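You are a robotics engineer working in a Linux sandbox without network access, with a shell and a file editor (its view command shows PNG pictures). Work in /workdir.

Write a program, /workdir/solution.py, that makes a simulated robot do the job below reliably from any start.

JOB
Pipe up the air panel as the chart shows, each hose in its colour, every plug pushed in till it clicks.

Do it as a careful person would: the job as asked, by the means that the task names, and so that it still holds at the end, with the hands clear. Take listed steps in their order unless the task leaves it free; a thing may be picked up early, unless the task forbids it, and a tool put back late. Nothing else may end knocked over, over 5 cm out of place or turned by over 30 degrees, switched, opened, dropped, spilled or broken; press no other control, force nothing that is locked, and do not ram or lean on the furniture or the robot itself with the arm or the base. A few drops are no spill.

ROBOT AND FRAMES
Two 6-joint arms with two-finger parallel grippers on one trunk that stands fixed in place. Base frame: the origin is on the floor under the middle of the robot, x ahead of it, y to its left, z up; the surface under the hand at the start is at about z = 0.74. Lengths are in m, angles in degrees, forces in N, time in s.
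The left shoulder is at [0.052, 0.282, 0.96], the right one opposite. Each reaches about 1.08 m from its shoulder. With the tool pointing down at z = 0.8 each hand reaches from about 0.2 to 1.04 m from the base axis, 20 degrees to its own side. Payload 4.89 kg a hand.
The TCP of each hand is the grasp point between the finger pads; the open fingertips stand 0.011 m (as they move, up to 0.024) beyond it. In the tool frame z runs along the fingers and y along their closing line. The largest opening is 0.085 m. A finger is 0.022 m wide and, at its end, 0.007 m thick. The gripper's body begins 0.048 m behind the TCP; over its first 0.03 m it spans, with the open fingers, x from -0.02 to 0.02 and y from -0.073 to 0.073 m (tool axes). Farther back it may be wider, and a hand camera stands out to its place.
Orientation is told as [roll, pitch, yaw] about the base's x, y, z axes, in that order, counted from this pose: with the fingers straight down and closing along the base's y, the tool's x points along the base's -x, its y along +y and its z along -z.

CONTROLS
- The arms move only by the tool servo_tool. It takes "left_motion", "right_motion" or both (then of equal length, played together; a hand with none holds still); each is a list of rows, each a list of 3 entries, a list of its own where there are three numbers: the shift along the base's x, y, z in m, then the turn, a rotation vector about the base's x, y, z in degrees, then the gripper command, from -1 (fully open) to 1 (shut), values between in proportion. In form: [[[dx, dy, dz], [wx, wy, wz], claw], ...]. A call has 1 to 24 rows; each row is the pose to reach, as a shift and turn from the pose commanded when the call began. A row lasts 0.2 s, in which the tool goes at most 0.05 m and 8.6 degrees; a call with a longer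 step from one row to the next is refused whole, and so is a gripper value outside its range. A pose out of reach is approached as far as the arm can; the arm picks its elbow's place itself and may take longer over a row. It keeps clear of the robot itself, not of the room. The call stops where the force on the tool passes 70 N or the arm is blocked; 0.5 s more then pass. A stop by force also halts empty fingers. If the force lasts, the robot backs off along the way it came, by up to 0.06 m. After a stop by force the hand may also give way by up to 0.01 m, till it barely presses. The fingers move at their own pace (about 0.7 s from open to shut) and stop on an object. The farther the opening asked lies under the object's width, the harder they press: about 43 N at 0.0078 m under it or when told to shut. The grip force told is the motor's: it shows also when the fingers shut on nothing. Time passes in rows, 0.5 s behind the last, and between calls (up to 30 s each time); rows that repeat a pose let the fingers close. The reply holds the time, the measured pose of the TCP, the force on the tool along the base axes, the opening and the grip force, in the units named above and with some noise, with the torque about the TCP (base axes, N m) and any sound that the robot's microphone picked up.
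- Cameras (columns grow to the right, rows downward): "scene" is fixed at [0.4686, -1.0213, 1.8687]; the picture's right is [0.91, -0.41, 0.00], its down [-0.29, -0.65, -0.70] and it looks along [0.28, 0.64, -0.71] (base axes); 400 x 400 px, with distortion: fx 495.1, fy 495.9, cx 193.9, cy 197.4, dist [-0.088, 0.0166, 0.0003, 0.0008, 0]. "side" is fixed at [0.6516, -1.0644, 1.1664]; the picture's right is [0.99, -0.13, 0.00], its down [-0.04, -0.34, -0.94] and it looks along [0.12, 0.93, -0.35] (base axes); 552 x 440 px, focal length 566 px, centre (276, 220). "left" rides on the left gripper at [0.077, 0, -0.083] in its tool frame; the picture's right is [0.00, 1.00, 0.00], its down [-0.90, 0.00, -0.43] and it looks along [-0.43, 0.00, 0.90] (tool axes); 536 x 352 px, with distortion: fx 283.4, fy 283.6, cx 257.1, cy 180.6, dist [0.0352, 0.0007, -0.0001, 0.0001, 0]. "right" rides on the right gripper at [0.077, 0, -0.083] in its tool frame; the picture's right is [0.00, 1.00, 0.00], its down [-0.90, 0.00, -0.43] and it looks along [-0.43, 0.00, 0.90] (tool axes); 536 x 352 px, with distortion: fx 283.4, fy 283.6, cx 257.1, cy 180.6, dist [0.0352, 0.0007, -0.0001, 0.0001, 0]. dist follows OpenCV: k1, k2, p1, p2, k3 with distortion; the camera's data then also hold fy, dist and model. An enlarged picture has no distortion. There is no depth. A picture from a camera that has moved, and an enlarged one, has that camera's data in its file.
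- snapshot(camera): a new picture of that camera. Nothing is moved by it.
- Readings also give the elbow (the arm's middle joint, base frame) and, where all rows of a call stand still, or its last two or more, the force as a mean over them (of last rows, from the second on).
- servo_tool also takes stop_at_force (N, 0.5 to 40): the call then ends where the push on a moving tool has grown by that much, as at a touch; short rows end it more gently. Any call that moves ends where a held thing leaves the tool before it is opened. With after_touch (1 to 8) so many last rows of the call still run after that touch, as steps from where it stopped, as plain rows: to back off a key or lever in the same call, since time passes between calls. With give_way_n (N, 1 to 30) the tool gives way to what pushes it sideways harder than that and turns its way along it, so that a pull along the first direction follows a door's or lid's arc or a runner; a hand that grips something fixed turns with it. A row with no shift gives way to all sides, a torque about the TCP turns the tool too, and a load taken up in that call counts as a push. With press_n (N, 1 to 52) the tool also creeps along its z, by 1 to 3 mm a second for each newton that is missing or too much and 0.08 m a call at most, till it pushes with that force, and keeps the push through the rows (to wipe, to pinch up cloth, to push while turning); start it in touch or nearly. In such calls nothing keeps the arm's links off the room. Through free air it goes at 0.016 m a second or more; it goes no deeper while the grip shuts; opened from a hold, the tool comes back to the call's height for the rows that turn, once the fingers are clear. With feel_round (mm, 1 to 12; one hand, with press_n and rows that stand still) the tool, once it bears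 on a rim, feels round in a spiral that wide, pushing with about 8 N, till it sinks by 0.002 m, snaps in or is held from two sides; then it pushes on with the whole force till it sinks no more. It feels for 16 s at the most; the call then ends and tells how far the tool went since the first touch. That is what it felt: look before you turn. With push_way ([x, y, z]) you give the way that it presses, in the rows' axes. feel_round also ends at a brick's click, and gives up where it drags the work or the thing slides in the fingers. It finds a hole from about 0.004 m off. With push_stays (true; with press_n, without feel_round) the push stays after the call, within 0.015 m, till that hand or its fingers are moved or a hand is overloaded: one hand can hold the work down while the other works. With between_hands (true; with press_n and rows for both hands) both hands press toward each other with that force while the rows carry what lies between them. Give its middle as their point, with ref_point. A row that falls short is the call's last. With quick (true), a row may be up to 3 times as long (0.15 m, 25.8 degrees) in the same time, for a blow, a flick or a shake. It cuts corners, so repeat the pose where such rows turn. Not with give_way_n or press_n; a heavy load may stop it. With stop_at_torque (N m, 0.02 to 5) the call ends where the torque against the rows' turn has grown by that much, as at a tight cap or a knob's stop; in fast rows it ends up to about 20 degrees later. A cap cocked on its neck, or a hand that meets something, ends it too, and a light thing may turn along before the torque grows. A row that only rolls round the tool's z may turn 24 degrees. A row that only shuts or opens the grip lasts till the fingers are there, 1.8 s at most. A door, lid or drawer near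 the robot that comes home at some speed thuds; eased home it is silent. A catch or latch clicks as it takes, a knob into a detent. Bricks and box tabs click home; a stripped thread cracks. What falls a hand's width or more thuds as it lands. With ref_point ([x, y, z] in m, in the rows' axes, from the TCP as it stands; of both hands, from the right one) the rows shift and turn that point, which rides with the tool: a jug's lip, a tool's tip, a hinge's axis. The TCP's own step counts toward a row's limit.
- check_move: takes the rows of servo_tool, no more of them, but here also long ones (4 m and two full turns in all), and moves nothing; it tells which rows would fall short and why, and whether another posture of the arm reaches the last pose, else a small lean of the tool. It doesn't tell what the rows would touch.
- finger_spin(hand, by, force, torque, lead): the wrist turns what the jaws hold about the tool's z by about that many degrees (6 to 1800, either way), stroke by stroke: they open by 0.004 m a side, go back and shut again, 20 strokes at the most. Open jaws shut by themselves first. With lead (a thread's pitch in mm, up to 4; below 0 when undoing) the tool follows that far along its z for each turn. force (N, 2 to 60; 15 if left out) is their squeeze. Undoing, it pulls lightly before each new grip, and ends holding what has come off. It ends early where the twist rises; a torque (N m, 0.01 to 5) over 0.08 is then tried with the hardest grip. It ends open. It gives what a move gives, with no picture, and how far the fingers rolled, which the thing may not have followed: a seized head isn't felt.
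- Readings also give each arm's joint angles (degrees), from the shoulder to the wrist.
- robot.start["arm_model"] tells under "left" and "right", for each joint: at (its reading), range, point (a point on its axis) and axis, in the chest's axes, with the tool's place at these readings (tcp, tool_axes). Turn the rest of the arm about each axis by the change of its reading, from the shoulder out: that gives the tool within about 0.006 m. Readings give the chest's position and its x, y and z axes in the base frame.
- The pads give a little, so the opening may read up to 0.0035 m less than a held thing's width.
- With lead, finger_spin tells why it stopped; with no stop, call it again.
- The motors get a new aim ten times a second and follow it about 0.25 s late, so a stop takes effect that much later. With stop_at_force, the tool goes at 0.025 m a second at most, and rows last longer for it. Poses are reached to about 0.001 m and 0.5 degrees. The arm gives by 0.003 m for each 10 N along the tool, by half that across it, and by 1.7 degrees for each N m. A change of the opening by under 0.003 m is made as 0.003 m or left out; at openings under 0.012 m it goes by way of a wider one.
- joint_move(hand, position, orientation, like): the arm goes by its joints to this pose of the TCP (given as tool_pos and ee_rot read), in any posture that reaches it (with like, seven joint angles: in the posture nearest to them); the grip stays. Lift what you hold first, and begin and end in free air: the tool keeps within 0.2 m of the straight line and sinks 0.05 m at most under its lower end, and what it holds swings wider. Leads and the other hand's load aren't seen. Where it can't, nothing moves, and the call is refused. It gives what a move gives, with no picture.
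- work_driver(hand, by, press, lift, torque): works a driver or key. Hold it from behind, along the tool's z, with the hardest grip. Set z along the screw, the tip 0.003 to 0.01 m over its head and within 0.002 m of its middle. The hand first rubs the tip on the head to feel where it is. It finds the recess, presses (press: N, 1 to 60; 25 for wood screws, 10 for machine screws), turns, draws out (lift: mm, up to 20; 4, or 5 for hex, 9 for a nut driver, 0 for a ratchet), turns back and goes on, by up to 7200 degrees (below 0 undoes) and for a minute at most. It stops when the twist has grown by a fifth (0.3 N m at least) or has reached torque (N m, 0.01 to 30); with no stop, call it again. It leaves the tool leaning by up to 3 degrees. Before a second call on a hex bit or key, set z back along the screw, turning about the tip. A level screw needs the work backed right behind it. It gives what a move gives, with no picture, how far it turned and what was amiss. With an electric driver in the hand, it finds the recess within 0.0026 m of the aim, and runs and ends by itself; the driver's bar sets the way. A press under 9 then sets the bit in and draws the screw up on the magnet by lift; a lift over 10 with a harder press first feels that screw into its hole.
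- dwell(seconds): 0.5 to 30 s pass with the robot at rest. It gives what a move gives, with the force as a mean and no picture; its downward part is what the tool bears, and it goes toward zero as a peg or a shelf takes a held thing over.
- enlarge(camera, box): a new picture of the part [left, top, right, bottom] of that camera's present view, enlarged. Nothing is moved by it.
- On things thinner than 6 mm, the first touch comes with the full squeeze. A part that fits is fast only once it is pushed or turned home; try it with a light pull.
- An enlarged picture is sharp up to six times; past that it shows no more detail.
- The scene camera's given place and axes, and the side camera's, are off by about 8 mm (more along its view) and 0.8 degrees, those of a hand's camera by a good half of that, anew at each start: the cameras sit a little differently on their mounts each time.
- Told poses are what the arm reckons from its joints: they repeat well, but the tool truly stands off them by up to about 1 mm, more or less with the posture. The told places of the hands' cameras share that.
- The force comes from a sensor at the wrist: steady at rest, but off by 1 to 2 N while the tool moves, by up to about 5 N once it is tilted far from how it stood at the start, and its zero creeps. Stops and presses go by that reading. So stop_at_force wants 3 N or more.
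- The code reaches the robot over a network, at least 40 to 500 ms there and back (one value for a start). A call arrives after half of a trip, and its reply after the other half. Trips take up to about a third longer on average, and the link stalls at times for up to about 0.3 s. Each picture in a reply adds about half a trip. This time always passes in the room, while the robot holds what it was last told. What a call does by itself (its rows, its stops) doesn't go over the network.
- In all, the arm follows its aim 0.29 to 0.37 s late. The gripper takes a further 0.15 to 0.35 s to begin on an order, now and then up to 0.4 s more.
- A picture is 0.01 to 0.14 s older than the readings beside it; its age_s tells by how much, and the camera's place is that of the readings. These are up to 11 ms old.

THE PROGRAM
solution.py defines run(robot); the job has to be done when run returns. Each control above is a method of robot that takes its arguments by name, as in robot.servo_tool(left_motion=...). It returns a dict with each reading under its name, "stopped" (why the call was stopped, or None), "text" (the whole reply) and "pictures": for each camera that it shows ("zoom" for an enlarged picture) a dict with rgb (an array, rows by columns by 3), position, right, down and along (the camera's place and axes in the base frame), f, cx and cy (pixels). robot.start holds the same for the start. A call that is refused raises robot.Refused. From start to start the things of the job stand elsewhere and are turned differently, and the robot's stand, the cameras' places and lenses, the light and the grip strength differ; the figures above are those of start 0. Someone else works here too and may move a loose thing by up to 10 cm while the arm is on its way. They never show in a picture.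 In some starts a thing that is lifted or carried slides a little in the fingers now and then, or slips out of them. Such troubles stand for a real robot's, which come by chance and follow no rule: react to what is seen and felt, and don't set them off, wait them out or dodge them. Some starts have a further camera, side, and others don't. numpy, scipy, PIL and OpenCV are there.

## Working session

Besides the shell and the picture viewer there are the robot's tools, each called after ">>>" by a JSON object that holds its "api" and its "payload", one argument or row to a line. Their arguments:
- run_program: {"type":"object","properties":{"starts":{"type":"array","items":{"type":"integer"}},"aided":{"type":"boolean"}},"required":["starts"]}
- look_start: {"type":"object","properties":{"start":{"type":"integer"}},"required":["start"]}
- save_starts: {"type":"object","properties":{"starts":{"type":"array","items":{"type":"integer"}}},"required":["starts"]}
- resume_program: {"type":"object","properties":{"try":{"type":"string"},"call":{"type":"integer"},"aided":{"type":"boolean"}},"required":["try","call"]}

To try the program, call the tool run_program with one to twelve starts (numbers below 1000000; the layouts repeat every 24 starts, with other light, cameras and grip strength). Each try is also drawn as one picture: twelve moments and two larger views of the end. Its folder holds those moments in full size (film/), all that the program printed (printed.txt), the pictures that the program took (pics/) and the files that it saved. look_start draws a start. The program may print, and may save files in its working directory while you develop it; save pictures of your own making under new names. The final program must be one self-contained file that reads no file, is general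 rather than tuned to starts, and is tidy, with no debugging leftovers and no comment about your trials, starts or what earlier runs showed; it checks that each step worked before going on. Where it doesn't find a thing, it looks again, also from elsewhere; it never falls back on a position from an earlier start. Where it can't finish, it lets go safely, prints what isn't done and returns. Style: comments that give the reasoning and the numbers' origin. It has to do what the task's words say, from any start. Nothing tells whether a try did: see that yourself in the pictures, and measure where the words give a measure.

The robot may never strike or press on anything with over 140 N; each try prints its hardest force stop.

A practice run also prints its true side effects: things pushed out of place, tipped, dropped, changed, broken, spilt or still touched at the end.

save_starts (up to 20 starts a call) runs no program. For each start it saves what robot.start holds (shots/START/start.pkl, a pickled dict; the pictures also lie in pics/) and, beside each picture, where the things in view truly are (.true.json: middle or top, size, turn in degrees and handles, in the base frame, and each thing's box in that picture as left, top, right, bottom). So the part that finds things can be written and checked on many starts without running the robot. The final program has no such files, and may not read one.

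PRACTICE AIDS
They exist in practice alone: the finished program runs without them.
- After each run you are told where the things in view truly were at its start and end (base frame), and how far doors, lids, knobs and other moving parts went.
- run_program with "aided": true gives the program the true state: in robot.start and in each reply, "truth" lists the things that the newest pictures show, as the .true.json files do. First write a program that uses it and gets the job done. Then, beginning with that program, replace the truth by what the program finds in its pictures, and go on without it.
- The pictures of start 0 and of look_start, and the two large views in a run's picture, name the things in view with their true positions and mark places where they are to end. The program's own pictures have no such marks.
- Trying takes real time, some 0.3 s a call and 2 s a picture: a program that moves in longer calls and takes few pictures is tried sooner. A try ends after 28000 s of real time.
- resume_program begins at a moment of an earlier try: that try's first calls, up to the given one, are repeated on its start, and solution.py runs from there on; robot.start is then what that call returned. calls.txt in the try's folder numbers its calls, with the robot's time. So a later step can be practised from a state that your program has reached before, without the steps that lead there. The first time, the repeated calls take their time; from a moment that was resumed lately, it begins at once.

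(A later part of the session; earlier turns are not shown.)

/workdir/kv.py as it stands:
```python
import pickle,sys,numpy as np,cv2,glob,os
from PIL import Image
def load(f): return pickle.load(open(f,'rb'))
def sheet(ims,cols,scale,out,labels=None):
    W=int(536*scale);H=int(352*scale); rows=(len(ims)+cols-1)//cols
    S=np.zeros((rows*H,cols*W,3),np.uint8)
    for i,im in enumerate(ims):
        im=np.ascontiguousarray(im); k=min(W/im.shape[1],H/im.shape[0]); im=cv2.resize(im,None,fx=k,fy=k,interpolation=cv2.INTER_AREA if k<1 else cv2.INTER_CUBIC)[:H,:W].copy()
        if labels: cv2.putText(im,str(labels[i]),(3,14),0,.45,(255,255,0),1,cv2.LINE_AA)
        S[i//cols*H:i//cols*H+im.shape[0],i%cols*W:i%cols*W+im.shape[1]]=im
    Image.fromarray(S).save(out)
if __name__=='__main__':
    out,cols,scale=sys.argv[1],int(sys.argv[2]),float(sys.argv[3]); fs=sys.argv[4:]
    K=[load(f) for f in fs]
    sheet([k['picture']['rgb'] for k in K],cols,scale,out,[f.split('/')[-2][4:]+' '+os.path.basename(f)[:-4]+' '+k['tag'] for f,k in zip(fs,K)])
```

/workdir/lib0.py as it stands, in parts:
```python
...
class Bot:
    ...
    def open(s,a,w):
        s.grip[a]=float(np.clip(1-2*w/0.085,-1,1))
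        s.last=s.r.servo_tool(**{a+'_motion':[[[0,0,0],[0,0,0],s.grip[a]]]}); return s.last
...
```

```bash
cd /workdir && sed -n 1,400p src/p5.py
```

```text
# ---------------------------------------------------------------------------------------------
# One arm getting about and looking round
# ---------------------------------------------------------------------------------------------

def straight(start, end):
    """Poses 2 cm apart along the straight way from start to end."""
    count = int(dist(start[0], end[0]) / 0.02) + 1
    return [blend(start, end, (k + 1) / count) for k in range(count)]


def shifted(pose, shift):
    return pose[0] + shift, pose[1]


class Scout:
    """An arm that knows the room: it plans its ways and finds things."""

    def __init__(self, arm, room):
        self.arm, self.room, self.side = arm, room, arm.side
        self.panel = None

    def joints_along(self, poses):
        """Joint angles from the present aim through these poses, each leg straight in the
        joints; None if a pose is out of reach."""
        marks = [self.arm.linkage.inverse(pose) for pose in poses]
        if any(mark is None for mark in marks):
            return None
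        start = self.arm.linkage.inverse(self.arm.aim, -1)
        marks = [self.arm.joints() if start is None else start] + marks
        legs = [np.linspace(a, b, int(np.abs(b - a).max() / 2) + 2)[1:] for a, b in zip(marks, marks[1:])]
        return np.concatenate([marks[:1]] + legs)

    def drive(self, choices, pace=1.0):
        """Go the first of these ways that is as clear as its two ends allow, else the clearest."""
        best, least = None, np.inf
        for poses in choices:
            joints = self.joints_along(poses)
            if joints is None:
                continue
            hard, soft = self.room.clearance(self.arm, joints, max(self.arm.opening, self.arm.width()))
            lack = [max(min(0.016, gaps[0], gaps[-1]) - 0.001 - gaps.min(), 0) for gaps in (hard, soft)]
            if (hard.min() > 0 or not lack[0]) and 10 * lack[0] + lack[1] < least:
                best, least = joints, 10 * lack[0] + lack[1]
            if least < 0.005:
                break
        if best is None:
            raise Setback(f"the {self.arm.name} arm has no clear way")
        if least >= 0.005: note('TIGHT way', least)  #DBG
        tcp, axes, _ = self.arm.linkage.forward(best[1:])
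        self.arm.go(zip(tcp, axes), pace)

    def reachable(self, pose):
        """The pose, drawn toward the arm's foot as far as it takes to be reached."""
        back = unit((self.arm.linkage.foot - pose[0]) * [1, 1, 0])
        for distance in np.arange(0, 0.3, 0.02):
            if self.arm.linkage.inverse(shifted(pose, back * distance), 1) is not None:
                return shifted(pose, back * distance)
        return pose

    def raised(self, pose, height):
        lift = (self.panel.bench if self.panel else BENCH_Z) + height - pose[0][2]
        return self.reachable(shifted(pose, UP * lift)) if lift > 0 else pose

    def travel(self, pose, hop=False):
        """Go to a pose over the top of the fitted hoses; a short hop may stay low."""
        start = self.arm.aim
        choices = []
        for height in (0,) * hop + (ARCH_H + 0.05, ARCH_H + 0.13, ARCH_H + 0.21):
            up, over = self.raised(start, height), self.raised(pose, height)
            choices += [straight(start, up) + [over] + straight(over, pose), [up, over, pose]]
        self.drive(choices)

    def park(self):
        """Out of the other arm's way, and clear of the bench."""
        self.travel((np.array([0.45, 0.55 * self.side, 1.1]), slanted(0, 0)))

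    def vantage(self, target, distance, azimuths, tilt):
        """A pose that faces the target, tilted more than asked only where reach demands it."""
        for lean, farther, azimuth in itertools.product(range(tilt, 56, 5), (1, 1.2), azimuths):
            pose = self.arm.facing(slanted(azimuth, lean), target, distance * farther)
            if np.all(self.room.room_at(self.arm, pose, self.arm.opening, 2) > [0.02, 0]):
                return pose
        return None

    def visit(self, target, distance, azimuths, tilt, hop=False):
        """Go and face a target; tells whether that could be done."""
        pose = self.vantage(target, distance, azimuths, tilt)
        if pose is not None:
            self.travel(pose, hop)
        return pose is not None

    def locate_panel(self):
        """Find the panel, and calibrate this hand's camera on its ports."""
        arm, side = self.arm, self.side
        TAG[0] = 'over'  #DBG
        if self.room.panel:
            spots = [self.room.panel.at(0.05, 0.1 * side + v, PORT_H) for v in (0, -0.1, 0.1)]
        else:
            spots = [[x, y * side, BENCH_Z + PORT_H] for x in (0.72, 0.55, 0.88) for y in (0.15, -0.05, 0.35)]
        for spot in spots:
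            if self.visit(np.array(spot), 0.42, [0], 0):
                views = [arm.snapshot()]
                panel = find_panel(views[0])
                if panel:
                    break
        else:
            raise Setback("the panel was not found")
        self.room.panel = panel
        # Views from three sides tell a shift of the mount from a turn; a near one fixes its depth.
        TAG[0] = 'cal'  #DBG
        middle = panel.at(0.05, 0.11 * side, PORT_H)
        for azimuth, tilt, distance in ((90 * side, -30, 0.32), (-80 * side, 25, 0.30), (0, 30, 0.27)):
            if self.visit(middle, distance, [panel.yaw + azimuth], tilt):
                views.append(arm.look(middle, 0.12))
        near = panel.port((side, "A"))
        if self.visit(near, 0.17, [panel.yaw], 10, hop=True):
            views.append(arm.look(near, 0.045))
        fix = arm.fix
        for within in (0.012, 0.003):
            sightings = []
            for view, key in itertools.product([View(view.picture, fix) for view in views], PORTS):
                mouth = None if key in self.room.filled else find_mouth(view, panel.port(key), within)
                if mouth is not None:
                    sightings.append((view.picture, key, view.project(mouth)))
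            if len(sightings) < 10 or len({id(picture) for picture, _, _ in sightings}) < 3:
                raise Setback("too few ports were seen to calibrate the camera")
            fix, panel, miss = calibrate(sightings, panel)
            note('cal', len(sightings), fix, panel.origin, panel.yaw, miss)  #DBG
        if miss > 0.001:
            raise Setback("the views of the panel do not agree")
        arm.fix, self.panel, self.room.panel = fix, panel, panel
        dump(kind='cal', arm=arm.name, origin=panel.origin, yaw=panel.yaw)  #DBG

    def study_chart(self):
        """Read the chart behind the panel; returns its list of (colour, port, port)."""
        TAG[0] = 'chart'  #DBG
        for v, distance in ((0, 0.55), (-0.15, 0.6), (0.15, 0.6), (0, 0.45), (-0.35, 0.6), (0.35, 0.6)):
            target = self.panel.at(0.45, v, 0.11)
            if self.visit(target, distance, [self.panel.yaw], 35):
                found = read_chart(self.arm.snapshot(), self.panel.bench)
                found = found or read_chart(self.arm.look(target, 0.22), self.panel.bench)
                if found:
                    self.room.chart, wiring = found
                    dump(kind='chart', origin=found[0].origin, yaw=found[0].yaw)  #DBG
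                    return wiring
        raise Setback("the chart could not be read")

    def scan(self, spot, distance, border):
        """A view of a spot from as steeply above as can be; None if there is no such pose."""
        self.arm.opening = Arm.FULL_OPENING     # keeps the fingers at the picture's corners
        toward = azimuth_of(spot - self.arm.linkage.foot)
        if not self.visit(spot, distance, [self.panel.yaw, toward], -10):
            return None
        return self.room.veiled(self.arm.look(spot, border))

    def examine(self, plug, sight, azimuth):
        """Measure a plug from close by. Returns it and points of what lies round it.

        Two views from 0.1 apart give its height and pitch too: it may lie on another hose, or
        be held up at the back by its own.
        """
        arm = self.arm
        arm.opening = 0.07
        for distance in (0.2, 0.28, 0.36):
            middle = self.vantage(plug.centre, distance, [azimuth, self.panel.yaw], -20)
            poses = [self.reachable(shifted(middle, d * middle[1][:, 1])) for d in (-0.05, 0.05)] if middle else []
            if poses and all(np.all(self.room.room_at(arm, pose, arm.opening) > [0.012, 0]) for pose in poses):
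                break
        else:
            raise Setback("the plug can't be seen from close by")
        views = []
        for pose in poses:
            self.travel(pose, hop=bool(views))
            views.append(self.room.veiled(arm.look([plug.centre, plug.centre + 0.03 * sight], 0.048)))
        seen = pinpoint(views, plug, sight)
        if seen is None:
            raise Setback("the plug is not where it was seen")
        floor = self.panel.floor(seen.centre)
        if abs(seen.centre[2] - floor - BODY_FLAT) < 0.0015 and abs(seen.pitch()) < 4:
            seen = Plug.lying(seen.colour, [*seen.centre[:2], floor + BODY_FLAT], azimuth_of(seen.axis))
        # Seen from one side, a raised plug seems to lie beside its true place.
        view = views[-1]
        seeming = Plug.lying(seen.colour, view.at_height(view.project(seen.centre), floor + BODY_FLAT), azimuth_of(seen.axis))
        return seen, clutter_round(seeming, *find_lying(view, self.panel))


# ---------------------------------------------------------------------------------------------
# One arm fitting hoses
# ---------------------------------------------------------------------------------------------

HOME = np.zeros(3), np.eye(3)
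STEM_LEN = TIP - BODY_HALF
GRIPPED = 0.0115, 0.0165    # a body's 13 to 15 mm, with what the pads give
SEATED = 0.0015             # a plug that is off its catch stands 2 mm or more off the ring
# Which ways the hand may face, outward from straight ahead, at a port with hoses round it: the
# front row is served from the front, the second from the outer side, where it is still free.
AZIMUTHS = (20, 0, 35, -20, -40), (-90, -75, -105, -60, -45, -120)


class Fitter(Scout):
    """An arm that takes plugs and puts them into ports."""

    def __init__(self, arm, room):
        super().__init__(arm, room)
        self.held = None    # the plug in the hand, in tool axes
        self.laid = False   # whether the hose in work was last put down beside the panel
        self.drawn = False  # whether its loose end has just been drawn out
        self.failed = []    # where taking a plug has gone wrong
        self.unsure = set()     # ports that have to be looked at before going on

    def outboard(self, u, v, height=0.0):
        """A place on this arm's half, v counted outward."""
        return self.panel.at(u, v * self.side, height)

    def trail_end(self, key):
        """Where a hose's loose end should lie once the other is in this port: outward of it, in
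        line with the lane between the two rows of ports."""
        return self.outboard(0.05, abs(PORTS[key][1]) + 0.255)

    def done_beyond(self, colour):
        """Whether the other half has its hose of this colour already."""
        return any(key[0] != self.side and held == colour for key, held in self.room.filled.items())

    # Taking a plug -----------------------------------------------------------------------------

    def choose(self, colour, spots, distance, border, rate):
        """Scan spots for the plug that is best to take. Returns the cost, and the plug with the
        line of sight it was seen on and the hand's azimuth, or None if there is none.
        rate(view, plug) is the extra cost of taking a plug.

        The longer the search, the costlier a plug it settles for.
        """
        best = np.inf, None
        for spot, enough in zip(spots, itertools.chain([0.7, 4], itertools.repeat(7))):
            view = self.scan(spot, distance, border)
            plugs, hoses = find_lying(view, self.panel) if view else ([], {})
            note('scan', spot, [(p.colour, self.panel.local(p.centre).round(3).tolist(), round(azimuth_of(p.axis)), round(float(p.doubt), 1), round(float(p.score), 2)) for p in plugs])  #DBG
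            for plug in plugs:
                extra = rate(view, plug) if plug.colour == colour else np.inf
                if extra < np.inf:
                    cost, grasp = best_grasp(self.arm, self.room, plug, clutter_round(plug, plugs, hoses))
                    # A plug that seems out of reach among the fixtures may in fact lie on them.
                    cost = min(cost, 15) + plug.doubt + extra
                    cost += (2.5 + plug.doubt) * sum(dist(plug.centre, p) < 0.03 for p in self.failed)
                    note('option', plug.centre, round(cost, 2), grasp and (grasp.twist, grasp.tilt, grasp.direct))  #DBG
                    if cost < best[0]:
                        best = cost, (plug, unit(view.position - plug.centre),
                                      grasp.azimuth if grasp else self.panel.yaw)
            if best[0] < enough:
                break
        return best

    def choose_hose(self, colour):
        """Either end of this half's loose hose of a colour."""
        def rate(view, plug):
            # A hose lies nearly straight, so its middle is half its length behind a plug. One
            # that lies on the other half is left to the other arm, unless there is no other.
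            middle = self.panel.local(plug.centre - plug.axis * (HOSE_LEN / 2 + TAIL))[1] * self.side
            foreign = middle < 0 and not self.done_beyond(colour)
            return foreign * (10 - 30 * middle)

        TAG[0] = 'survey ' + colour  #DBG
        places = [(0.24, 0.42), (0.24, 0.10), (0.02, 0.46), (0.02, 0.14), (0.42, 0.55), (0.2, 0.68), (0.2, -0.2)]
        if self.laid:
            places.insert(0, places.pop(2))
        return self.choose(colour, [self.outboard(*place) for place in places], 0.40, 0.15, rate)

    def choose_end(self, colour, anchor):
        """The loose end of the hose that hangs on the port anchor."""
        top = self.panel.port(anchor) + UP * (BODY_HALF + TAIL)

        def rate(view, plug):
            # A raised plug seems farther off than it is; 0.04 allows for that.
            if dist(plug.centre, top) > HOSE_LEN + TAIL + 0.04:
                return np.inf
            if joined(view, colour, plug.centre, top):
                return 0
            # Where the hose can't be traced, a plug near the middle may be the other half's.
            alone = self.done_beyond(colour) or self.panel.local(plug.centre)[1] * self.side > 0.17
            return 5 if alone else np.inf

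        TAG[0] = 'end ' + colour  #DBG
        foot = self.panel.at(*PORTS[anchor])
        spots = [foot + 0.15 * level(self.panel.yaw + a * self.side) for a in (80, 20, -40, -100, 160)]
        return self.choose(colour, spots, 0.38, 0.15, rate)

    def take(self, plug, sight, azimuth):
        """Grip a plug and lift it a little; tells whether it can go straight to its port."""
        arm = self.arm
        TAG[0] = 'close ' + plug.colour  #DBG
        self.failed.append(plug.centre)
        seen, clutter = self.examine(plug, sight, azimuth)
        cost, grasp = best_grasp(arm, self.room, seen, clutter)
        if grasp is None:
            raise Setback("the plug can't be reached")
        note('grasp', self.panel.local(seen.centre), round(azimuth_of(seen.axis)), round(seen.pitch()), 'moved', seen.centre - plug.centre, round(cost, 2), grasp.twist, grasp.tilt, round(grasp.opening, 3), grasp.direct)  #DBG
        dump(kind='grasp', plug=pl(seen), pose=grasp.pose)  #DBG
        arm.opening = grasp.opening
        self.travel(grasp.backed(0.03), hop=True)
        arm.go([grasp.backed(0.016)])
        arm.follow([grasp.pose], stop_at_force=5)
        note('down', arm.pose()[0] - grasp.pose[0])  #DBG
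        if (arm.pose()[0] - grasp.pose[0]) @ grasp.up > 0.0055:
            raise Setback("the fingers came down on something")
        arm.grip(0)
        if not GRIPPED[0] < arm.width() < GRIPPED[1]:
            raise Setback(f"the fingers shut to {arm.width() * 1000:.0f} mm, which is no plug")
        self.held = seen.carried(arm.pose(), HOME)
        arm.go([shifted(arm.aim, 0.02 * UP)], 0.5)
        TAG[0] = 'held'  #DBG
        self.measure(may_be_reversed=True)
        self.failed.pop()
        return self.fit_to_plug_in()

    def plug(self):
        """The held plug in the base frame."""
        return self.held.carried(HOME, self.arm.pose())

    def measure(self, may_be_reversed=False):
        """Find how the plug sits between the pads now."""
        self.held = between_pads(self.held, self.arm.width())
        prior = self.plug()
        view = self.arm.look(prior.at([[-TAIL - 0.002, 0, 0], [TIP, 0, 0]]), 0.007)
        if may_be_reversed and hose_behind(view, prior) < -0.12:
            prior = prior.flipped()
        plug, share = fit_held(view, prior)
        note('measure', round(share, 2), (plug.centre - prior.centre) @ prior.axes * 1000, turn_between(prior.axes, plug.axes) @ prior.axes, 'w', self.arm.width(), 'behind', round(hose_behind(view, plug), 2))  #DBG
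        dump(kind='measure', plug=pl(plug), share=share)  #DBG
        if share < 0.35:
            raise Setback("the plug does not show between the fingers")
        self.held = plug.carried(self.arm.pose(), HOME)

    def slant(self):
        """The angle from the fingers' direction to the held plug's, toward the camera."""
        return np.degrees(np.arctan2(self.held.axis[0], self.held.axis[2]))

    def fit_to_plug_in(self):
        """Whether the plug sits so that it can be pushed home: at a slant that keeps the hand
        off the panel, with the pads over enough of the body and not far past its front."""
        pad = np.array([[x, 0, PAD_END] for x in (-PAD_HALF, PAD_HALF)]) - self.held.centre
        body = self.held.centre + np.outer(np.arange(-0.0115, 0.012, 0.001), self.held.axis)
        covered_mm = np.sum((np.abs(body[:, 0]) < PAD_HALF) & (body[:, 2] < PAD_END))
        note('hold', 'slant', round(self.slant()), 'covered', covered_mm, 'past', round(((pad @ self.held.axis).max() - BODY_HALF) * 1000, 1))  #DBG
        return 28 < self.slant() < 64 and covered_mm >= 5 and (pad @ self.held.axis).max() < BODY_HALF + 0.006

    # Carrying it -------------------------------------------------------------------------------

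    def heading(self):
        """The hand's azimuth, as slanted takes it."""
        return azimuth_of(np.cross(self.arm.aim[1][:, 1], UP))

    def holding(self, azimuth, pitch, centre):
        """The pose that has the held plug's centre there, its stem pitch degrees below level and
        its hose leaving toward azimuth."""
        if self.slant() > 0:
            axes = slanted(azimuth, self.slant() - 90 + pitch)
        else:
            axes = slanted(azimuth + 180, self.slant() + 90 - pitch)
        return centre - axes @ self.held.centre, axes

    def over_port(self, azimuth, mouth, height):
        """The pose that stands the held plug with its tip so high over a port's mouth."""
        _, axes = self.holding(azimuth, 90, mouth)
        return mouth + UP * height - axes @ self.held.tip(), axes

    def approach(self, key, azimuths):
        """The first of these azimuths from which the held plug can be pushed home there."""
        azimuths = self.panel.yaw + self.side * np.array(azimuths)
        gaps = [min(self.room.room_at(self.arm, self.over_port(azimuth, self.panel.port(key), height), 0.026, 2, key)[0]
                    for height in (-STEM_LEN, 0.06)) for azimuth in azimuths]
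        note('approach', key, np.round(gaps, 4))  #DBG
        best = np.argmax(np.minimum(gaps, 0.008))
        if gaps[best] < 0.001:
            raise Setback("the plug sits so that it can't be brought to its port")
        return azimuths[best]

    def lift_clear(self):
        """Lift the held plug till the hose's other end hangs free, and stand the hand upright."""
        start = self.arm.aim
        up = self.raised(start, 0.18)
        top = self.raised((start[0], slanted(self.heading(), 0)), 0.37)
        self.drive([straight(start, up) + [top], [up, top]], 0.7)

    def trail(self, key, azimuth):
        """Bring a hanging hose's upper plug to its port, and so lay the rest of it out.

        The hose bows over from the upright plug, and its end hangs 0.055 ahead of it and 0.255
        below, swinging by some 0.04. The bench ends 0.09 in front of the ports and 0.65 to the
        side, so the end is landed well inside that. The hand comes down at a slant, which tips
        the lower plug over outward, and drags it in low till it is in line with the lane.
        """
        u, v = np.abs(PORTS[key])
        aside = 0.055 * (level(self.panel.yaw) - level(azimuth))
        far = self.outboard(0.04, 0.53) + aside
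        high = self.raised((far, slanted(azimuth, 0)), 0.37)
        self.drive([[high, self.holding(azimuth, 90, far + 0.29 * UP)]], 0.6)
        watch_side(self.arm, 'hang')  #DBG
        low = PORT_H + TIP + 0.018
```

```bash
cd /workdir && sed -n 400,800p src/p5.py; cat src/dbg.py src/res.py
```

```text
        low = PORT_H + TIP + 0.018
        way = [self.outboard(0.01, 0.46, 0.21) + aside, self.outboard(-0.02, 0.40, 0.14),
               self.outboard(-0.02, 0.33, low), self.outboard(u, v, low)]
        self.drive([[self.holding(azimuth, 90, point + rise * UP) for point in way] for rise in (0, 0.05)], 0.5)

    def near_anchor(self, anchor, toward):
        """A point for the held plug that leaves the hose slack: a pull of 8 N unseats the plug
        at its other end."""
        port = self.panel.port(anchor)
        return port + 0.16 * unit((toward - port) * [1, 1, 0]) + 0.12 * UP

    def bring_round(self, anchor, key, azimuth):
        """Bring a hose's second plug over its port, on an arc round the first so that the hose
        keeps a wide bend. A half turn goes by the front, where the hose stays ahead of the hand."""
        start, foot, port = self.arm.aim, self.panel.port(anchor), self.panel.port(key)
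        bearing = azimuth_of(start[0] - foot)
        sweep = self.side * ((self.side * (azimuth_of(port - foot) - bearing) + 150) % 360 - 150)
        swing = (azimuth - self.heading() + 180) % 360 - 180

        def along(t, rise):
            radius, height = np.interp(t, (0, 1), (0.16, dist(port, foot))), 0.12 + rise if t < 1 else TIP + 0.06
            return self.holding(azimuth - (1 - t) * swing, np.interp(t, (0, 0.6), (40, 90)),
                                foot + radius * level(bearing + t * sweep) + height * UP)

        self.drive([straight(start, shifted(start, 0.04 * UP)) + [self.reachable(along(t, rise)) for t in np.linspace(0, 1, 5)]
                    for rise in (0, 0.04)], 0.6)

    def lay_down(self, anchor):
        """Lay the held plug where it can be taken straight to a port, its hose drawn out behind."""
        arm, start = self.arm, self.arm.aim
        if anchor is None:
            self.lift_clear()
            spot, azimuth = self.outboard(0.01, 0.38), self.panel.yaw + 40 * self.side
            first = []
            points = [spot + out * level(azimuth) + high * UP for out, high in ((0.30, 0.35), (0.29, 0.28), (0.18, 0.14))]
        else:
            spot, azimuth = self.trail_end(anchor), self.panel.yaw - 90 * self.side
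            first = straight(start, shifted(start, 0.04 * UP))
            points = [self.near_anchor(anchor, toward) for toward in (start[0], spot)]
        spot[2] = self.panel.floor(spot) + BODY_FLAT
        down = self.holding(azimuth, 0, spot)
        upright = slanted(azimuth + 180 * (self.slant() < 0), 0)
        self.drive([first + [self.reachable((point, upright)) for point in points] + [shifted(down, 0.03 * UP)]], 0.6)
        arm.follow([shifted(down, -0.002 * UP)], stop_at_force=4)
        arm.grip(0.026)
        self.held, self.laid = None, anchor is None
        arm.go([shifted(arm.aim, 0.04 * UP)], 0.6)

    # Fetching a loose end out of an awkward place ----------------------------------------------

    def pinches(self, colour, anchor):
        """Poses in which the fingers can take the hose that hangs on the port anchor, each with
        the length of hose up to there; the farthest from the port come first."""
        arm, step = self.arm, 0.008
        arm.opening = Arm.FULL_OPENING
        TAG[0] = 'trace'  #DBG
        spot, views = self.panel.at(*PORTS[anchor]), []
        for tilt, aside in ((20, 0), (-10, -0.07), (-10, 0.07)):
            pose = self.vantage(spot, 0.38, [self.panel.yaw], tilt)
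            if pose is None:
                raise Setback("the hose can't be seen from three places")
            self.travel(self.reachable(shifted(pose, aside * pose[1][:, 1])), hop=True)
            views.append(arm.look(spot, 0.17))
        points = trace_hose(views, colour, self.panel.port(anchor) + UP * (BODY_HALF + TAIL), step)
        dump(kind='trace', points=points)  #DBG
        # Under 0.1 from the port a grip has no say over the end; the last 0.03 are the plug's.
        for k in range(min(len(points) - 3, int((HOSE_LEN - 0.03) / step)), int(0.1 / step), -1):
            onward = unit(points[k + 2] - points[k - 2])
            if (points[k, 2] > self.panel.bench - 0.002 and abs(onward[2]) < 0.85
                    and self.panel.local(points[k])[1] * self.side > 0.03):
                tips = max(points[k, 2] - 0.010, self.panel.floor(points[k]) + 0.0005)
                for flip in (0, 180):
                    pose = np.append(points[k, :2], tips + PAD_END), slanted(azimuth_of(onward) + flip, 0)
                    if np.all(self.room.room_at(arm, pose, 0.024, 2) > [0.003, -0.025]):
                        yield pose, flip, k * step

    def draw_out(self, colour, anchor):
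        """Take a hose by its length and swing it out beside the panel. This is for an end that
        can't be taken where it is: among the fixtures, or hanging over the bench's edge."""
        arm, foot = self.arm, self.panel.at(*PORTS[anchor])
        outward = azimuth_of(self.trail_end(anchor) - foot)
        for pose, flip, length in self.pinches(colour, anchor):
            # It goes round by the back, away from the edge, with a quarter of the length slack.
            bearing, facing = azimuth_of(pose[0] - foot), azimuth_of(np.cross(pose[1][:, 1], UP))
            sweep = self.side * ((self.side * (outward - bearing) + 130) % 360 - 130)
            swing = sweep + (outward + flip - facing - sweep + 180) % 360 - 180
            arc = [(foot + 0.65 * length * level(bearing + t * sweep) + UP * (PORT_H + BODY_HALF + TAIL + 0.35 * length),
                    slanted(facing + t * swing, 0)) for t in np.linspace(0, 1, 5)]
            joints = [arm.linkage.inverse(point, 2) for point in [pose] + arc]
            if all(q is not None for q in joints) and np.abs(np.diff(joints, axis=0)).max() < 120:
                break
        else:
            raise Setback("the hose can't be taken anywhere")
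        note('pinch', self.panel.local(pose[0]), round(facing), flip, length, 'sweep', round(sweep), round(swing))  #DBG
        arm.opening = 0.024
        self.travel(shifted(pose, 0.03 * UP))
        arm.follow([pose], stop_at_force=5)
        arm.grip(0)
        if not 0.0012 < arm.width() < 0.006:
            raise Setback(f"the fingers shut to {arm.width() * 1000:.0f} mm, which is no hose")
        # The farther out the grip, the lower it has to come for the plug to rest on the bench.
        downs = [(np.append(arc[-1][0][:2], self.panel.bench + PAD_END + height), arc[-1][1])
                 for height in np.arange(0.5 * (HOSE_LEN - length), 0.15, 0.01)]
        down = next((pose for pose in downs if self.room.room_at(arm, pose, 0.024)[0] > 0.008), arc[-1])
        self.drive([[shifted(pose, 0.03 * UP)] + arc + [down]], 0.5)
        watch_side(self.arm, 'drawn')  #DBG
        arm.grip(0.024)
        arm.go([shifted(arm.aim, 0.05 * UP)], 0.6)

    # Plugging it in ----------------------------------------------------------------------------

    def line_up(self, key, azimuth):
        """Stand the held plug's tip 7 mm over the port's mouth; returns where the mouth is.

        Plug and ring are measured from one pose, so errors in the camera's place drop out.
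        """
        arm, port = self.arm, self.panel.port(key)
        TAG[0] = f'port {key}'  #DBG
        mouth = port
        arm.go([self.over_port(azimuth, mouth, 0.010)], 0.5)
        for _ in range(3):
            self.measure()
            if (not self.fit_to_plug_in()
                    or self.room.room_at(arm, self.over_port(azimuth, port, -STEM_LEN), 0.026, but=key)[0] < 0):
                raise Setback("the plug has slid so that it can't be pushed home")
            view = arm.look(port, 0.018)
            seen, share = fit_ring(view, port)
            note('ring', (seen - port) @ turn(UP, azimuth) * 1000, round(share, 2))  #DBG
            dump(kind='ring', seen=seen, port=port, share=share, azimuth=azimuth)  #DBG
            if share > 0.5:
                # The ring's size tells its distance only about as well as the calibration does.
                sight = unit(seen - view.position)
                mouth = seen - 0.5 * sight * ((seen - port) @ sight)
            wanted = self.over_port(azimuth, mouth, 0.007)
            miss = dist(wanted[0], arm.pose()[0])
            swing = np.linalg.norm(turn_between(wanted[1], arm.pose()[1]))
            arm.go([wanted], 0.5)
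            if miss < 0.007 and swing < 7:
                break
        return mouth

    def press(self, distance):
        """Push the held plug down by at most so far; tells whether it clicked.

        The catch takes about 14 N, and push fits up to 30. Under that push the arm gives by up
        to 7 mm and a weak grip lets the plug creep, so a harder push goes a little farther.
        """
        for force, more in ((22, distance + 0.006), (34, 0.006)):
            self.arm.follow([shifted(self.arm.aim, -UP * more)], stop_at_force=force)
            note('push', force, self.plug().tip()[2] - self.panel.bench - PORT_H, self.arm.heard(), self.arm.width(), self.arm.reading[self.arm.name + '_finger_force'])  #DBG
            if "snap" in self.arm.heard():
                return True
            if self.arm.width() < GRIPPED[0]:
                break
        return False

    def push_home(self, key, azimuth):
        """Put the held plug into a port and push till it clicks."""
        arm = self.arm

        def depth():
            return mouth[2] - self.plug().tip()[2]

        for spiral in (2, 3, 4):
            mouth = self.line_up(key, azimuth)
            # The stem slides in for 5 mm with under 7 N; a hard push on the rim would throw it
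            # out of the fingers. So it is tried gently, and felt for if it bears on the rim.
            arm.follow([self.over_port(azimuth, mouth, -0.007)], stop_at_force=7)
            note('probe', depth(), (self.plug().tip() - mouth) @ turn(UP, azimuth) * 1000, (arm.force() @ turn(UP, azimuth)).round(1))  #DBG
            if depth() < 0.0028:
                arm.servo([arm.aim] * 2, press_n=9, push_way=[0, 0, -1], feel_round=spiral)
                note('felt', depth(), (self.plug().tip() - mouth) @ turn(UP, azimuth) * 1000)  #DBG
                # The spiral may go on with the tip already caught, which cants the plug so that
                # it jams. The aim is true to a millimetre, so any more drift is taken back.
                drift = (self.plug().tip() - mouth) * [1, 1, 0]
                if "snap" not in arm.heard() and np.linalg.norm(drift) > 0.0012:
                    arm.follow([shifted(arm.aim, 0.0006 * unit(drift) - drift)])
            if "snap" in arm.heard() or (depth() > 0.0028 and self.press(STEM_LEN - depth())):
                return
            if arm.width() < GRIPPED[0]:
                raise Setback("the plug slipped out of the fingers")
            arm.follow([shifted(arm.aim, UP * (depth() + 0.010))], stop_at_force=12)
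        raise Setback("the plug did not click")

    def let_go(self):
        """Open a little, and draw the fingers back the way they point."""
        self.arm.grip(0.026)
        self.held = None
        self.arm.go([shifted(self.arm.aim, 0.02 * UP - 0.06 * self.arm.aim[1][:, 2])], 0.6)

    def plug_in(self, key, azimuth):
        self.unsure.add(key)
        self.push_home(key, azimuth)
        self.room.filled[key] = self.held.colour
        self.let_go()

    # Checking the work -------------------------------------------------------------------------

    def lift_at(self, key, colour):
        """How far the plug in a port stands off its ring; infinite if there is none.

        The gap only shows in a flat view. Since a hose may hide it, bad news is checked from
        other sides.
        """
        arm, mouth = self.arm, self.panel.port(key)
        middle, lifts = mouth + BODY_HALF * UP, []
        TAG[0] = f'seat {key}'  #DBG
        for azimuth in (None, 0, -22, 22):
            if azimuth is None:
                # Right after letting go, the hand is already in a good place.
                camera = arm.camera()
                sight = middle - camera.position
                placed = (np.linalg.norm(sight) < 0.23 and angle_between(sight, -UP) > 58
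                          and angle_between(sight * [1, 1, 0], level(self.heading())) < 6)
            else:
                arm.opening = 0.06
                placed = self.visit(middle, 0.2 + 1.1 * PORTS[key][0], [self.panel.yaw + azimuth * self.side], 53, hop=True)
            if placed:
                lifts.append(fit_seated(arm.look(middle, 0.03), mouth, colour))
                note('lift', key, azimuth, round(lifts[-1] * 1000, 1))  #DBG
                if lifts[-1] < SEATED:
                    break
        if not lifts:
            raise Setback(f"port {key[1]} can't be seen")
        return min(lifts)

    def reseat(self, key, colour, lift):
        """Take hold of a plug that stands proud of its port, and push it home."""
        arm, model = self.arm, Plug.lying(colour, UP, 0)
        self.held = model.carried(Grasp(model, 0, 0, -45, 0, 0).pose, HOME)
        try:
            pose = self.over_port(self.approach(key, AZIMUTHS[PORTS[key][0] > 0]), self.panel.port(key), lift - STEM_LEN)
            arm.opening = 0.026
            self.travel(shifted(pose, 0.02 * UP - 0.06 * pose[1][:, 2]), hop=True)
            arm.follow([pose], stop_at_force=6)
            if dist(arm.pose()[0], pose[0]) < 0.004:
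                arm.grip(0)
                if GRIPPED[0] < arm.width() < GRIPPED[1]:
                    self.press(lift)
            self.let_go()
        finally:
            self.held = None

    def verify(self, key, colour):
        """Look at a port and note what it holds; a plug that is not home is pushed again."""
        lift = self.lift_at(key, colour)
        self.room.filled.pop(key, None)
        if lift < np.inf:
            self.room.filled[key] = colour
        if SEATED <= lift < np.inf:
            self.reseat(key, colour, lift)
        else:
            self.unsure.discard(key)

    # A whole hose ------------------------------------------------------------------------------

    def fit_first(self, colour, key):
        _, choice = self.choose_hose(colour)
        if choice is None:
            raise Setback("no plug of its colour was found")
        direct = self.take(*choice)
        self.laid = False
        if not direct:
            return self.lay_down(None)
        azimuth = self.approach(key, (0, -20, 20, -40, -60))
        self.lift_clear()
        self.trail(key, azimuth)
        self.plug_in(key, azimuth)

    def fit_second(self, colour, anchor, key):
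        cost, choice = self.choose_end(colour, anchor)
        # A doubtful plug gets its turn only once drawing the hose out has not helped.
        self.drawn = choice is None or (cost > 7 and not self.drawn)
        if self.drawn:
            return self.draw_out(colour, anchor)
        if not self.take(*choice):
            return self.lay_down(anchor)
        azimuth = self.approach(key, AZIMUTHS[PORTS[key][0] > 0])
        self.bring_round(anchor, key, azimuth)
        self.plug_in(key, azimuth)

    def recover(self, anchor=None):
        """After a setback, get the hand empty and free."""
        arm = self.arm
        if self.held is not None and arm.width() > GRIPPED[0]:
            with suppress(Setback):
                return self.lay_down(anchor)
        self.held = None
        with suppress(Setback):
            arm.grip(max(0.026, arm.width()))
            arm.follow([self.reachable(shifted(arm.aim, 0.04 * UP))], 0.6)

    def insist(self, step, tries=3):
        """Do a step that needs an empty hand, again after a setback; the last one is passed on."""
        for _ in range(tries - 1):
            try:
                return step()
            except Setback as setback:
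                print(f"{setback}; trying again")
                self.recover()
        return step()

    def fit_hose(self, colour, ends):
        """Work on a hose till both ends are seen to be home, or till the tries are used up.
        Each step starts from what the ports are known to hold, so any of them can be repeated."""
        self.failed = []
        for _ in range(16):
            anchor = next((key for key in ends if key in self.room.filled), None)
            empty = [key for key in ends if key not in self.room.filled]
            unsure = [key for key in ends if key in self.unsure]
            try:
                if unsure:
                    self.verify(unsure[0], colour)
                elif anchor is None:
                    self.fit_first(colour, ends[0])
                elif empty:
                    self.fit_second(colour, anchor, empty[0])
                else:
                    return
            except Setback as setback:
                print(f"{colour} hose {ends[0][1]}-{ends[1][1]}: {setback}")
                note('SETBACK', setback)  #DBG
                watch_side(self.arm, 'setback')  #DBG
                self.recover(anchor)


# ---------------------------------------------------------------------------------------------
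# The job
# ---------------------------------------------------------------------------------------------

def in_working_order(wiring):
    """The chart's hoses as (colour, ends).

    A hose starts at its outermost port in the front row, so that its other end can be laid
    beside the panel. The innermost go first: the hand then never reaches across a fitted one.
    """
    hoses = [(colour, sorted(ends, key=lambda key: (PORTS[key][0], -abs(PORTS[key][1]))))
             for colour, *ends in wiring]
    return sorted(hoses, key=lambda hose: abs(PORTS[hose[1][0]][1]))


def pipe_up(fitters):
    """Fit all hoses, then go over them again, since later work may have tugged at them."""
    hoses = None
    fitters[1].insist(fitters[1].park)
    for fitter in fitters * 2:
        if fitter.panel is None:
            fitter.insist(fitter.locate_panel)
        hoses = hoses or in_working_order(fitter.insist(fitter.study_chart))
        for colour, ends in hoses:
            if ends[0][0] == fitter.side:
                fitter.unsure.update(key for key in ends if key in fitter.room.filled)
                fitter.fit_hose(colour, ends)
        fitter.insist(fitter.park)


def run(robot):
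    room = Room()
    fitters = [Fitter(Arm(robot, name), room) for name in ("right", "left")]
    try:
        pipe_up(fitters)
    except Setback as setback:
        print(f"Giving up: {setback}")
        for fitter in fitters:
            fitter.recover()
            with suppress(Setback):
                fitter.park()
    missing = [f"{'pusher' if key[0] > 0 else 'gate'} {key[1]}" for key in PORTS
               if key not in room.filled or any(key in fitter.unsure for fitter in fitters)]
    print("Not done: " + ", ".join(missing) if missing else "All plugs clicked and were seen to be home.")


_N = [0]
TAG = ['']
_T = [0.0]
np.set_printoptions(precision=4, suppress=True, linewidth=200)
def note(*a):
    with open('log.txt', 'a') as f: print(f'[{_T[0]:.1f}]', *a, file=f)
def log(arm, n, options):
    r = arm.reading; _T[0] = r['time']
    note(f"   {arm.name[0]} n={n} {options or ''} p={r[arm.name+'_tool_pos']} q={np.round(arm.joints()).astype(int).tolist()} F={arm.force().round(1).tolist()} w={arm.width()} {r.get('heard','')} {(r['stopped'] or '')[:160]}")
def keep(arm, view, reply):
    _N[0] += 1
    view.n = _N[0]
    pickle.dump(dict(picture=view.picture, fix=arm.fix, pose=arm.pose(), arm=arm.name, tag=TAG[0], width=arm.width(), mount=arm.mount, time=arm.reading['time'], truth=reply.get('truth')), open(f"k{_N[0]:03d}.pkl", "wb"))
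    note(f"   pic k{_N[0]:03d} {TAG[0]}")
def dump(**k):
    with open('dump.pkl', 'ab') as f: pickle.dump(dict(k, n=_N[0], time=_T[0]), f)
def pl(p): return p.colour, p.centre, p.axes
def watch_side(arm, tag):
    TAG[0] = tag
    cam = 'scene'
    v = View(arm.robot.start['pictures'][cam]); c = v.project(arm.pose()[0] * [1, 1, 0] + [0, 0, .85]); h = 65
    c = np.clip(c, h, v.size - h)
    r = arm.robot.enlarge(camera=cam, box=[int(x) for x in (*(c - h), *(c + h))]); keep(arm, View(r['pictures']['zoom']), r)


def restore(robot, run_name, picture):
    """Rebuild the program's state at a kept picture of an earlier run."""
    import os
    d = f'/workdir/runs/{run_name}/'
    now = robot.start
    first = pickle.load(open(f'/workdir/shots/{run_name.split("start")[1]}/start.pkl', 'rb'))
    class R:
        def __getattr__(self, n): return first if n == 'start' else getattr(robot, n)
    room = Room()
    F = {n: Fitter(Arm(R(), n), room) for n in ('right', 'left')}
    k = pickle.load(open(d + f'k{picture:03d}.pkl', 'rb'))
    D = []
    with open(d + 'dump.pkl', 'rb') as f:
        while True:
            try: D.append(pickle.load(f))
            except EOFError: break
    fit = F[k['arm']]
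    for f in F.values():
        f.arm.reading = now; f.arm.aim = f.arm.pose(); f.arm.opening = 0 if f.arm.width() < 0.017 else f.arm.width()
    fit.arm.fix = k['fix']
    for x in D:
        if x['n'] > picture: break
        if x['kind'] == 'cal': room.panel = F[x['arm']].panel = Panel(x['origin'], x['yaw'])
        if x['kind'] == 'chart': room.chart = Chart(x['origin'], x['yaw'])
        if x['kind'] == 'measure' and fit.arm.opening == 0:
            fit.held = Plug(*x['plug']).carried(pickle.load(open(d + f"k{x['n']:03d}.pkl", 'rb'))['pose'], HOME)
    return fit, F
```

```bash
cd /workdir && ls runs | tail -30; cat lg.sh; cat t23.py; cat edit.py; python3 - <<'E'
import json,glob
for s in (20,21):
    t=json.load(open(glob.glob(f'shots/{s}/pics/*scene*.true.json')[0]))
    t=t if isinstance(t,list) else t.get('things',t)
    for x in t: print(s, {k:(v) for k,v in x.items() if k!='box'})
E
```

```text
012_start5
013_start1
013_start10
013_start11
013_start12
013_start13
013_start14
013_start4
013_start5
013_start6
013_start7
013_start8
013_start9
014_start1
015_start1
016_start1
017_start1
018_start8
019_start15
019_start16
019_start17
019_start18
019_start19
019_start20
019_start21
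019_start22
019_start23
019_start24
019_start26
019_start27
#!/bin/sh
# lg.sh RUN from to [all]
if [ -n "$4" ]; then F="^NOTHING"; else F="   [rl] n="; fi
awk -v a=$2 -v b=$3 '{t=substr($1,2)+0; if (t>=a && t<=b) print}' runs/$1/log.txt | grep -v "$F" | cut -c1-${W:-210}
import sys,glob,numpy as np
from kv import *
d=sys.argv[1]
for n in range(int(sys.argv[3]),int(sys.argv[4])+1):
    k=load(f'runs/{d}/k{n:03d}.pkl')
    print(n,k['time'],k['tag'],[(t['name'][:14],t['centre'],t.get('tilt'),t.get('yaw')) for t in k['truth'] or [] if sys.argv[2] in t['name']])
def sub(f,old,new,count=1):
    s=open('src/'+f).read()
    assert s.count(old)>=1,(f,old)
    assert count!=1 or s.count(old)==1,('many',f,old)
    open('src/'+f,'w').write(s.replace(old,new))
def between(f,a,b,new):
    s=open('src/'+f).read(); i=s.index(a); j=s.index(b,i) if b else len(s)
    open('src/'+f,'w').write(s[:i]+new+s[j:])
20 {'name': 'blue air hose', 'centre': [0.911, 0.197, 0.743], 'corners': [[0.916, 0.339, 0.746], [0.916, 0.339, 0.746], [0.906, 0.055, 0.746], [0.906, 0.055, 0.746]], 'top_z': 0.746}
20 {'name': 'blue plug', 'centre': [0.906, 0.029, 0.746], 'size': [0.013, 0.015, 0.036], 'yaw': -174.0, 'tilt': 90, 'foot_top_z': [0.74, 0.753]}
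20 {'name': 'blue plug', 'centre': [0.917, 0.365, 0.746], 'size': [0.013, 0.015, 0.036], 'yaw': -173.0, 'tilt': 90, 'foot_top_z': [0.74, 0.753]}
20 {'name': 'green air hose', 'centre': [0.952, 0.198, 0.743], 'corners': [[0.954, 0.34, 0.746], [0.954, 0.34, 0.746], [0.949, 0.056, 0.746], [0.949, 0.056, 0.746]], 'top_z': 0.746}
20 {'name': 'green plug', 'centre': [0.948, 0.03, 0.746], 'size': [0.013, 0.015, 0.036], 'yaw': -174.0, 'tilt': 90, 'foot_top_z': [0.74, 0.753]}
20 {'name': 'green plug', 'centre': [0.955, 0.366, 0.746], 'size': [0.013, 0.015, 0.036], 'yaw': -175.0, 'tilt': 90, 'foot_top_z': [0.74, 0.753]}
20 {'name': 'orange air hose', 'centre': [1.015, 0.097, 0.743], 'corners': [[1.064, 0.23, 0.746], [0.967, -0.036, 0.746], [0.967, -0.036, 0.746], [1.064, 0.23, 0.746]], 'top_z': 0.746}
20 {'name': 'orange plug', 'centre': [0.958, -0.061, 0.746], 'size': [0.013, 0.015, 0.036], 'yaw': 170.0, 'tilt': 90, 'foot_top_z': [0.74, 0.753]}
20 {'name': 'orange plug', 'centre': [1.073, 0.255, 0.746], 'size': [0.013, 0.015, 0.036], 'yaw': 169.0, 'tilt': 90, 'foot_top_z': [0.74, 0.753]}
20 {'name': 'blue air hose', 'centre': [0.883, -0.374, 0.744], 'corners': [[0.923, -0.237, 0.748], [0.843, -0.51, 0.746], [0.843, -0.51, 0.746], [0.923, -0.237, 0.748]], 'top_z': 0.748}
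20 {'name': 'blue plug', 'centre': [0.931, -0.213, 0.747], 'size': [0.013, 0.015, 0.036], 'yaw': -108.0, 'tilt': 88, 'foot_top_z': [0.74, 0.754]}
20 {'name': 'blue plug', 'centre': [0.836, -0.535, 0.746], 'size': [0.013, 0.015, 0.036], 'yaw': 168.0, 'tilt': 90, 'foot_top_z': [0.74, 0.753]}
20 {'name': 'green air hose', 'centre': [1.004, -0.291, 0.743], 'corners': [[0.983, -0.15, 0.746], [0.983, -0.15, 0.746], [1.025, -0.431, 0.746], [1.025, -0.431, 0.746]], 'top_z': 0.746}
20 {'name': 'green plug', 'centre': [0.979, -0.125, 0.746], 'size': [0.013, 0.015, 0.036], 'yaw': -160.0, 'tilt': 90, 'foot_top_z': [0.74, 0.753]}
20 {'name': 'green plug', 'centre': [1.029, -0.457, 0.746], 'size': [0.013, 0.015, 0.036], 'yaw': -161.0, 'tilt': 90, 'foot_top_z': [0.74, 0.753]}
20 {'name': 'orange air hose', 'centre': [0.918, -0.23, 0.743], 'corners': [[0.912, -0.089, 0.746], [0.912, -0.089, 0.746], [0.925, -0.372, 0.746], [0.925, -0.372, 0.746]], 'top_z': 0.746}
21 {'name': 'blue air hose', 'centre': [0.911, 0.129, 0.744], 'corners': [[0.892, 0.269, 0.746], [0.892, 0.269, 0.746], [0.951, -0.007, 0.746], [0.951, -0.007, 0.746]], 'top_z': 0.746}
21 {'name': 'blue plug', 'centre': [0.962, -0.03, 0.746], 'size': [0.013, 0.015, 0.036], 'yaw': -135.0, 'tilt': 90, 'foot_top_z': [0.74, 0.753]}
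21 {'name': 'blue plug', 'centre': [0.89, 0.295, 0.746], 'size': [0.013, 0.015, 0.036], 'yaw': 174.0, 'tilt': 90, 'foot_top_z': [0.74, 0.753]}
21 {'name': 'green air hose', 'centre': [0.918, 0.064, 0.743], 'corners': [[0.931, 0.206, 0.746], [0.905, -0.077, 0.746], [0.905, -0.077, 0.746], [0.931, 0.206, 0.746]], 'top_z': 0.746}
21 {'name': 'green plug', 'centre': [0.903, -0.103, 0.746], 'size': [0.013, 0.015, 0.036], 'yaw': 179.0, 'tilt': 90, 'foot_top_z': [0.74, 0.753]}
21 {'name': 'green plug', 'centre': [0.933, 0.231, 0.746], 'size': [0.013, 0.015, 0.036], 'yaw': -178.0, 'tilt': 90, 'foot_top_z': [0.74, 0.753]}
21 {'name': 'orange air hose', 'centre': [1.029, 0.083, 0.743], 'corners': [[1.054, 0.222, 0.746], [1.004, -0.057, 0.746], [1.004, -0.057, 0.746], [1.054, 0.222, 0.746]], 'top_z': 0.746}
21 {'name': 'orange plug', 'centre': [0.999, -0.083, 0.746], 'size': [0.013, 0.015, 0.036], 'yaw': 179.0, 'tilt': 90, 'foot_top_z': [0.74, 0.753]}
21 {'name': 'orange plug', 'centre': [1.059, 0.248, 0.746], 'size': [0.013, 0.015, 0.036], 'yaw': 179.0, 'tilt': 90, 'foot_top_z': [0.74, 0.753]}
21 {'name': 'blue air hose', 'centre': [0.935, -0.324, 0.744], 'corners': [[0.913, -0.184, 0.746], [0.913, -0.184, 0.746], [0.957, -0.464, 0.748], [0.957, -0.464, 0.748]], 'top_z': 0.748}
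21 {'name': 'blue plug', 'centre': [0.908, -0.159, 0.746], 'size': [0.013, 0.015, 0.036], 'yaw': -162.0, 'tilt': 90, 'foot_top_z': [0.74, 0.753]}
21 {'name': 'blue plug', 'centre': [0.962, -0.49, 0.747], 'size': [0.013, 0.015, 0.036], 'yaw': -80.0, 'tilt': 87, 'foot_top_z': [0.739, 0.754]}
21 {'name': 'green air hose', 'centre': [0.929, -0.471, 0.743], 'corners': [[0.969, -0.335, 0.746], [0.89, -0.608, 0.746], [0.89, -0.608, 0.746], [0.969, -0.335, 0.746]], 'top_z': 0.746}
21 {'name': 'green plug', 'centre': [0.976, -0.31, 0.746], 'size': [0.013, 0.015, 0.036], 'yaw': -173.0, 'tilt': 90, 'foot_top_z': [0.74, 0.753]}
21 {'name': 'green plug', 'centre': [0.882, -0.633, 0.746], 'size': [0.013, 0.015, 0.036], 'yaw': -179.0, 'tilt': 90, 'foot_top_z': [0.74, 0.753]}
21 {'name': 'orange air hose', 'centre': [0.883, -0.443, 0.743], 'corners': [[0.914, -0.305, 0.746], [0.847, -0.58, 0.746], [0.847, -0.58, 0.746], [0.914, -0.305, 0.746]], 'top_z': 0.746}
```

```bash
cd /workdir && cat runs/019_start20/printed.txt | tail -30; cat runs/019_start21/printed.txt | tail -30; ls runs/019_start20 | grep -v '^k'
```

```text
blue hose P-AIR: the fingers shut to 0 mm, which is no plug
blue hose P-AIR: the fingers shut to 0 mm, which is no plug
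blue hose P-AIR: the fingers shut to 0 mm, which is no plug
blue hose P-AIR: the fingers shut to 0 mm, which is no plug
blue hose P-AIR: the fingers shut to 0 mm, which is no plug
blue hose P-AIR: the fingers shut to 0 mm, which is no plug
blue hose P-AIR: the fingers shut to 0 mm, which is no plug
blue hose P-AIR: the plug is not where it was seen
blue hose P-AIR: the fingers shut to 0 mm, which is no plug
blue hose P-AIR: the plug is not where it was seen
blue hose P-AIR: the fingers shut to 0 mm, which is no plug
blue hose P-AIR: the plug is not where it was seen
blue hose P-AIR: the plug can't be reached
blue hose P-AIR: the plug is not where it was seen
blue hose P-AIR: the fingers shut to 0 mm, which is no plug
blue hose P-AIR: the fingers shut to 0 mm, which is no plug
blue hose P-AIR: the plug is not where it was seen
blue hose P-AIR: the fingers shut to 0 mm, which is no plug
blue hose P-AIR: the fingers shut to 0 mm, which is no plug
blue hose P-AIR: the fingers shut to 0 mm, which is no plug
blue hose P-AIR: the fingers shut to 0 mm, which is no plug
blue hose P-AIR: the fingers shut to 0 mm, which is no plug
blue hose P-AIR: the plug is not where it was seen
blue hose P-AIR: the fingers shut to 0 mm, which is no plug
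blue hose P-AIR: the plug is not where it was seen
blue hose P-AIR: the fingers shut to 0 mm, which is no plug
blue hose P-AIR: the fingers shut to 0 mm, which is no plug
blue hose P-AIR: the fingers shut to 0 mm, which is no plug
blue hose P-AIR: the fingers shut to 0 mm, which is no plug
Not done: pusher AIR, pusher P
orange hose B-IN: the plug is not where it was seen
orange hose B-IN: the plug can't be reached
orange hose B-IN: the plug can't be seen from close by
orange hose B-IN: the plug can't be reached
orange hose B-IN: the plug can't be reached
orange hose B-IN: the plug can't be seen from close by
orange hose B-IN: the plug can't be seen from close by
orange hose B-IN: the plug can't be reached
orange hose B-IN: the plug can't be reached
orange hose B-IN: the plug is not where it was seen
orange hose B-IN: the plug can't be seen from close by
orange hose B-IN: the plug can't be reached
orange hose B-IN: the plug can't be reached
orange hose B-IN: the plug can't be reached
orange hose B-IN: the plug can't be reached
orange hose B-IN: the plug can't be reached
orange hose B-IN: the plug can't be reached
orange hose B-IN: the plug can't be seen from close by
orange hose B-IN: the plug can't be reached
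orange hose B-IN: the plug can't be reached
orange hose B-IN: the plug can't be seen from close by
orange hose B-IN: the plug can't be seen from close by
orange hose B-IN: the plug can't be seen from close by
orange hose B-IN: the plug can't be reached
orange hose B-IN: the plug can't be reached
orange hose B-IN: the plug is not where it was seen
orange hose B-IN: the plug can't be seen from close by
orange hose B-IN: the plug is not where it was seen
orange hose B-IN: the plug can't be reached
Not done: pusher B, pusher IN
calls.txt
dump.pkl
film
film.png
log.txt
pics
printed.txt
solution.py
```

```bash
cd /workdir && python3 - <<'E'
import json,glob,numpy as np,pickle
# for all layouts: positions of plugs (x,y), colour; summary of farthest
rows=[]
for s in range(24):
    fs=glob.glob(f'shots/{s}/pics/*.true.json')
    seen={}
    for f in fs:
        t=json.load(open(f)); t=t if isinstance(t,list) else t.get('things',t)
        for x in t:
            if 'air hose' in x['name']:
                seen[(x['name'],tuple(x['centre']))]=x
            if 'panel' in x['name']: pan=x
    out=[]
    for (n,c),x in sorted(seen.items()):
        cs=np.array(x['corners'])[:,:2]
        out.append(f"{n[0]}({c[0]:.2f},{c[1]:+.2f} x{cs[:,0].min():.2f}-{cs[:,0].max():.2f})")
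    print(s,pan['centre'][:2],pan.get('yaw'),' '.join(out))
E
```

```text
Traceback (most recent call last):
  File "<stdin>", line 17, in <module>
NameError: name 'pan' is not defined
```

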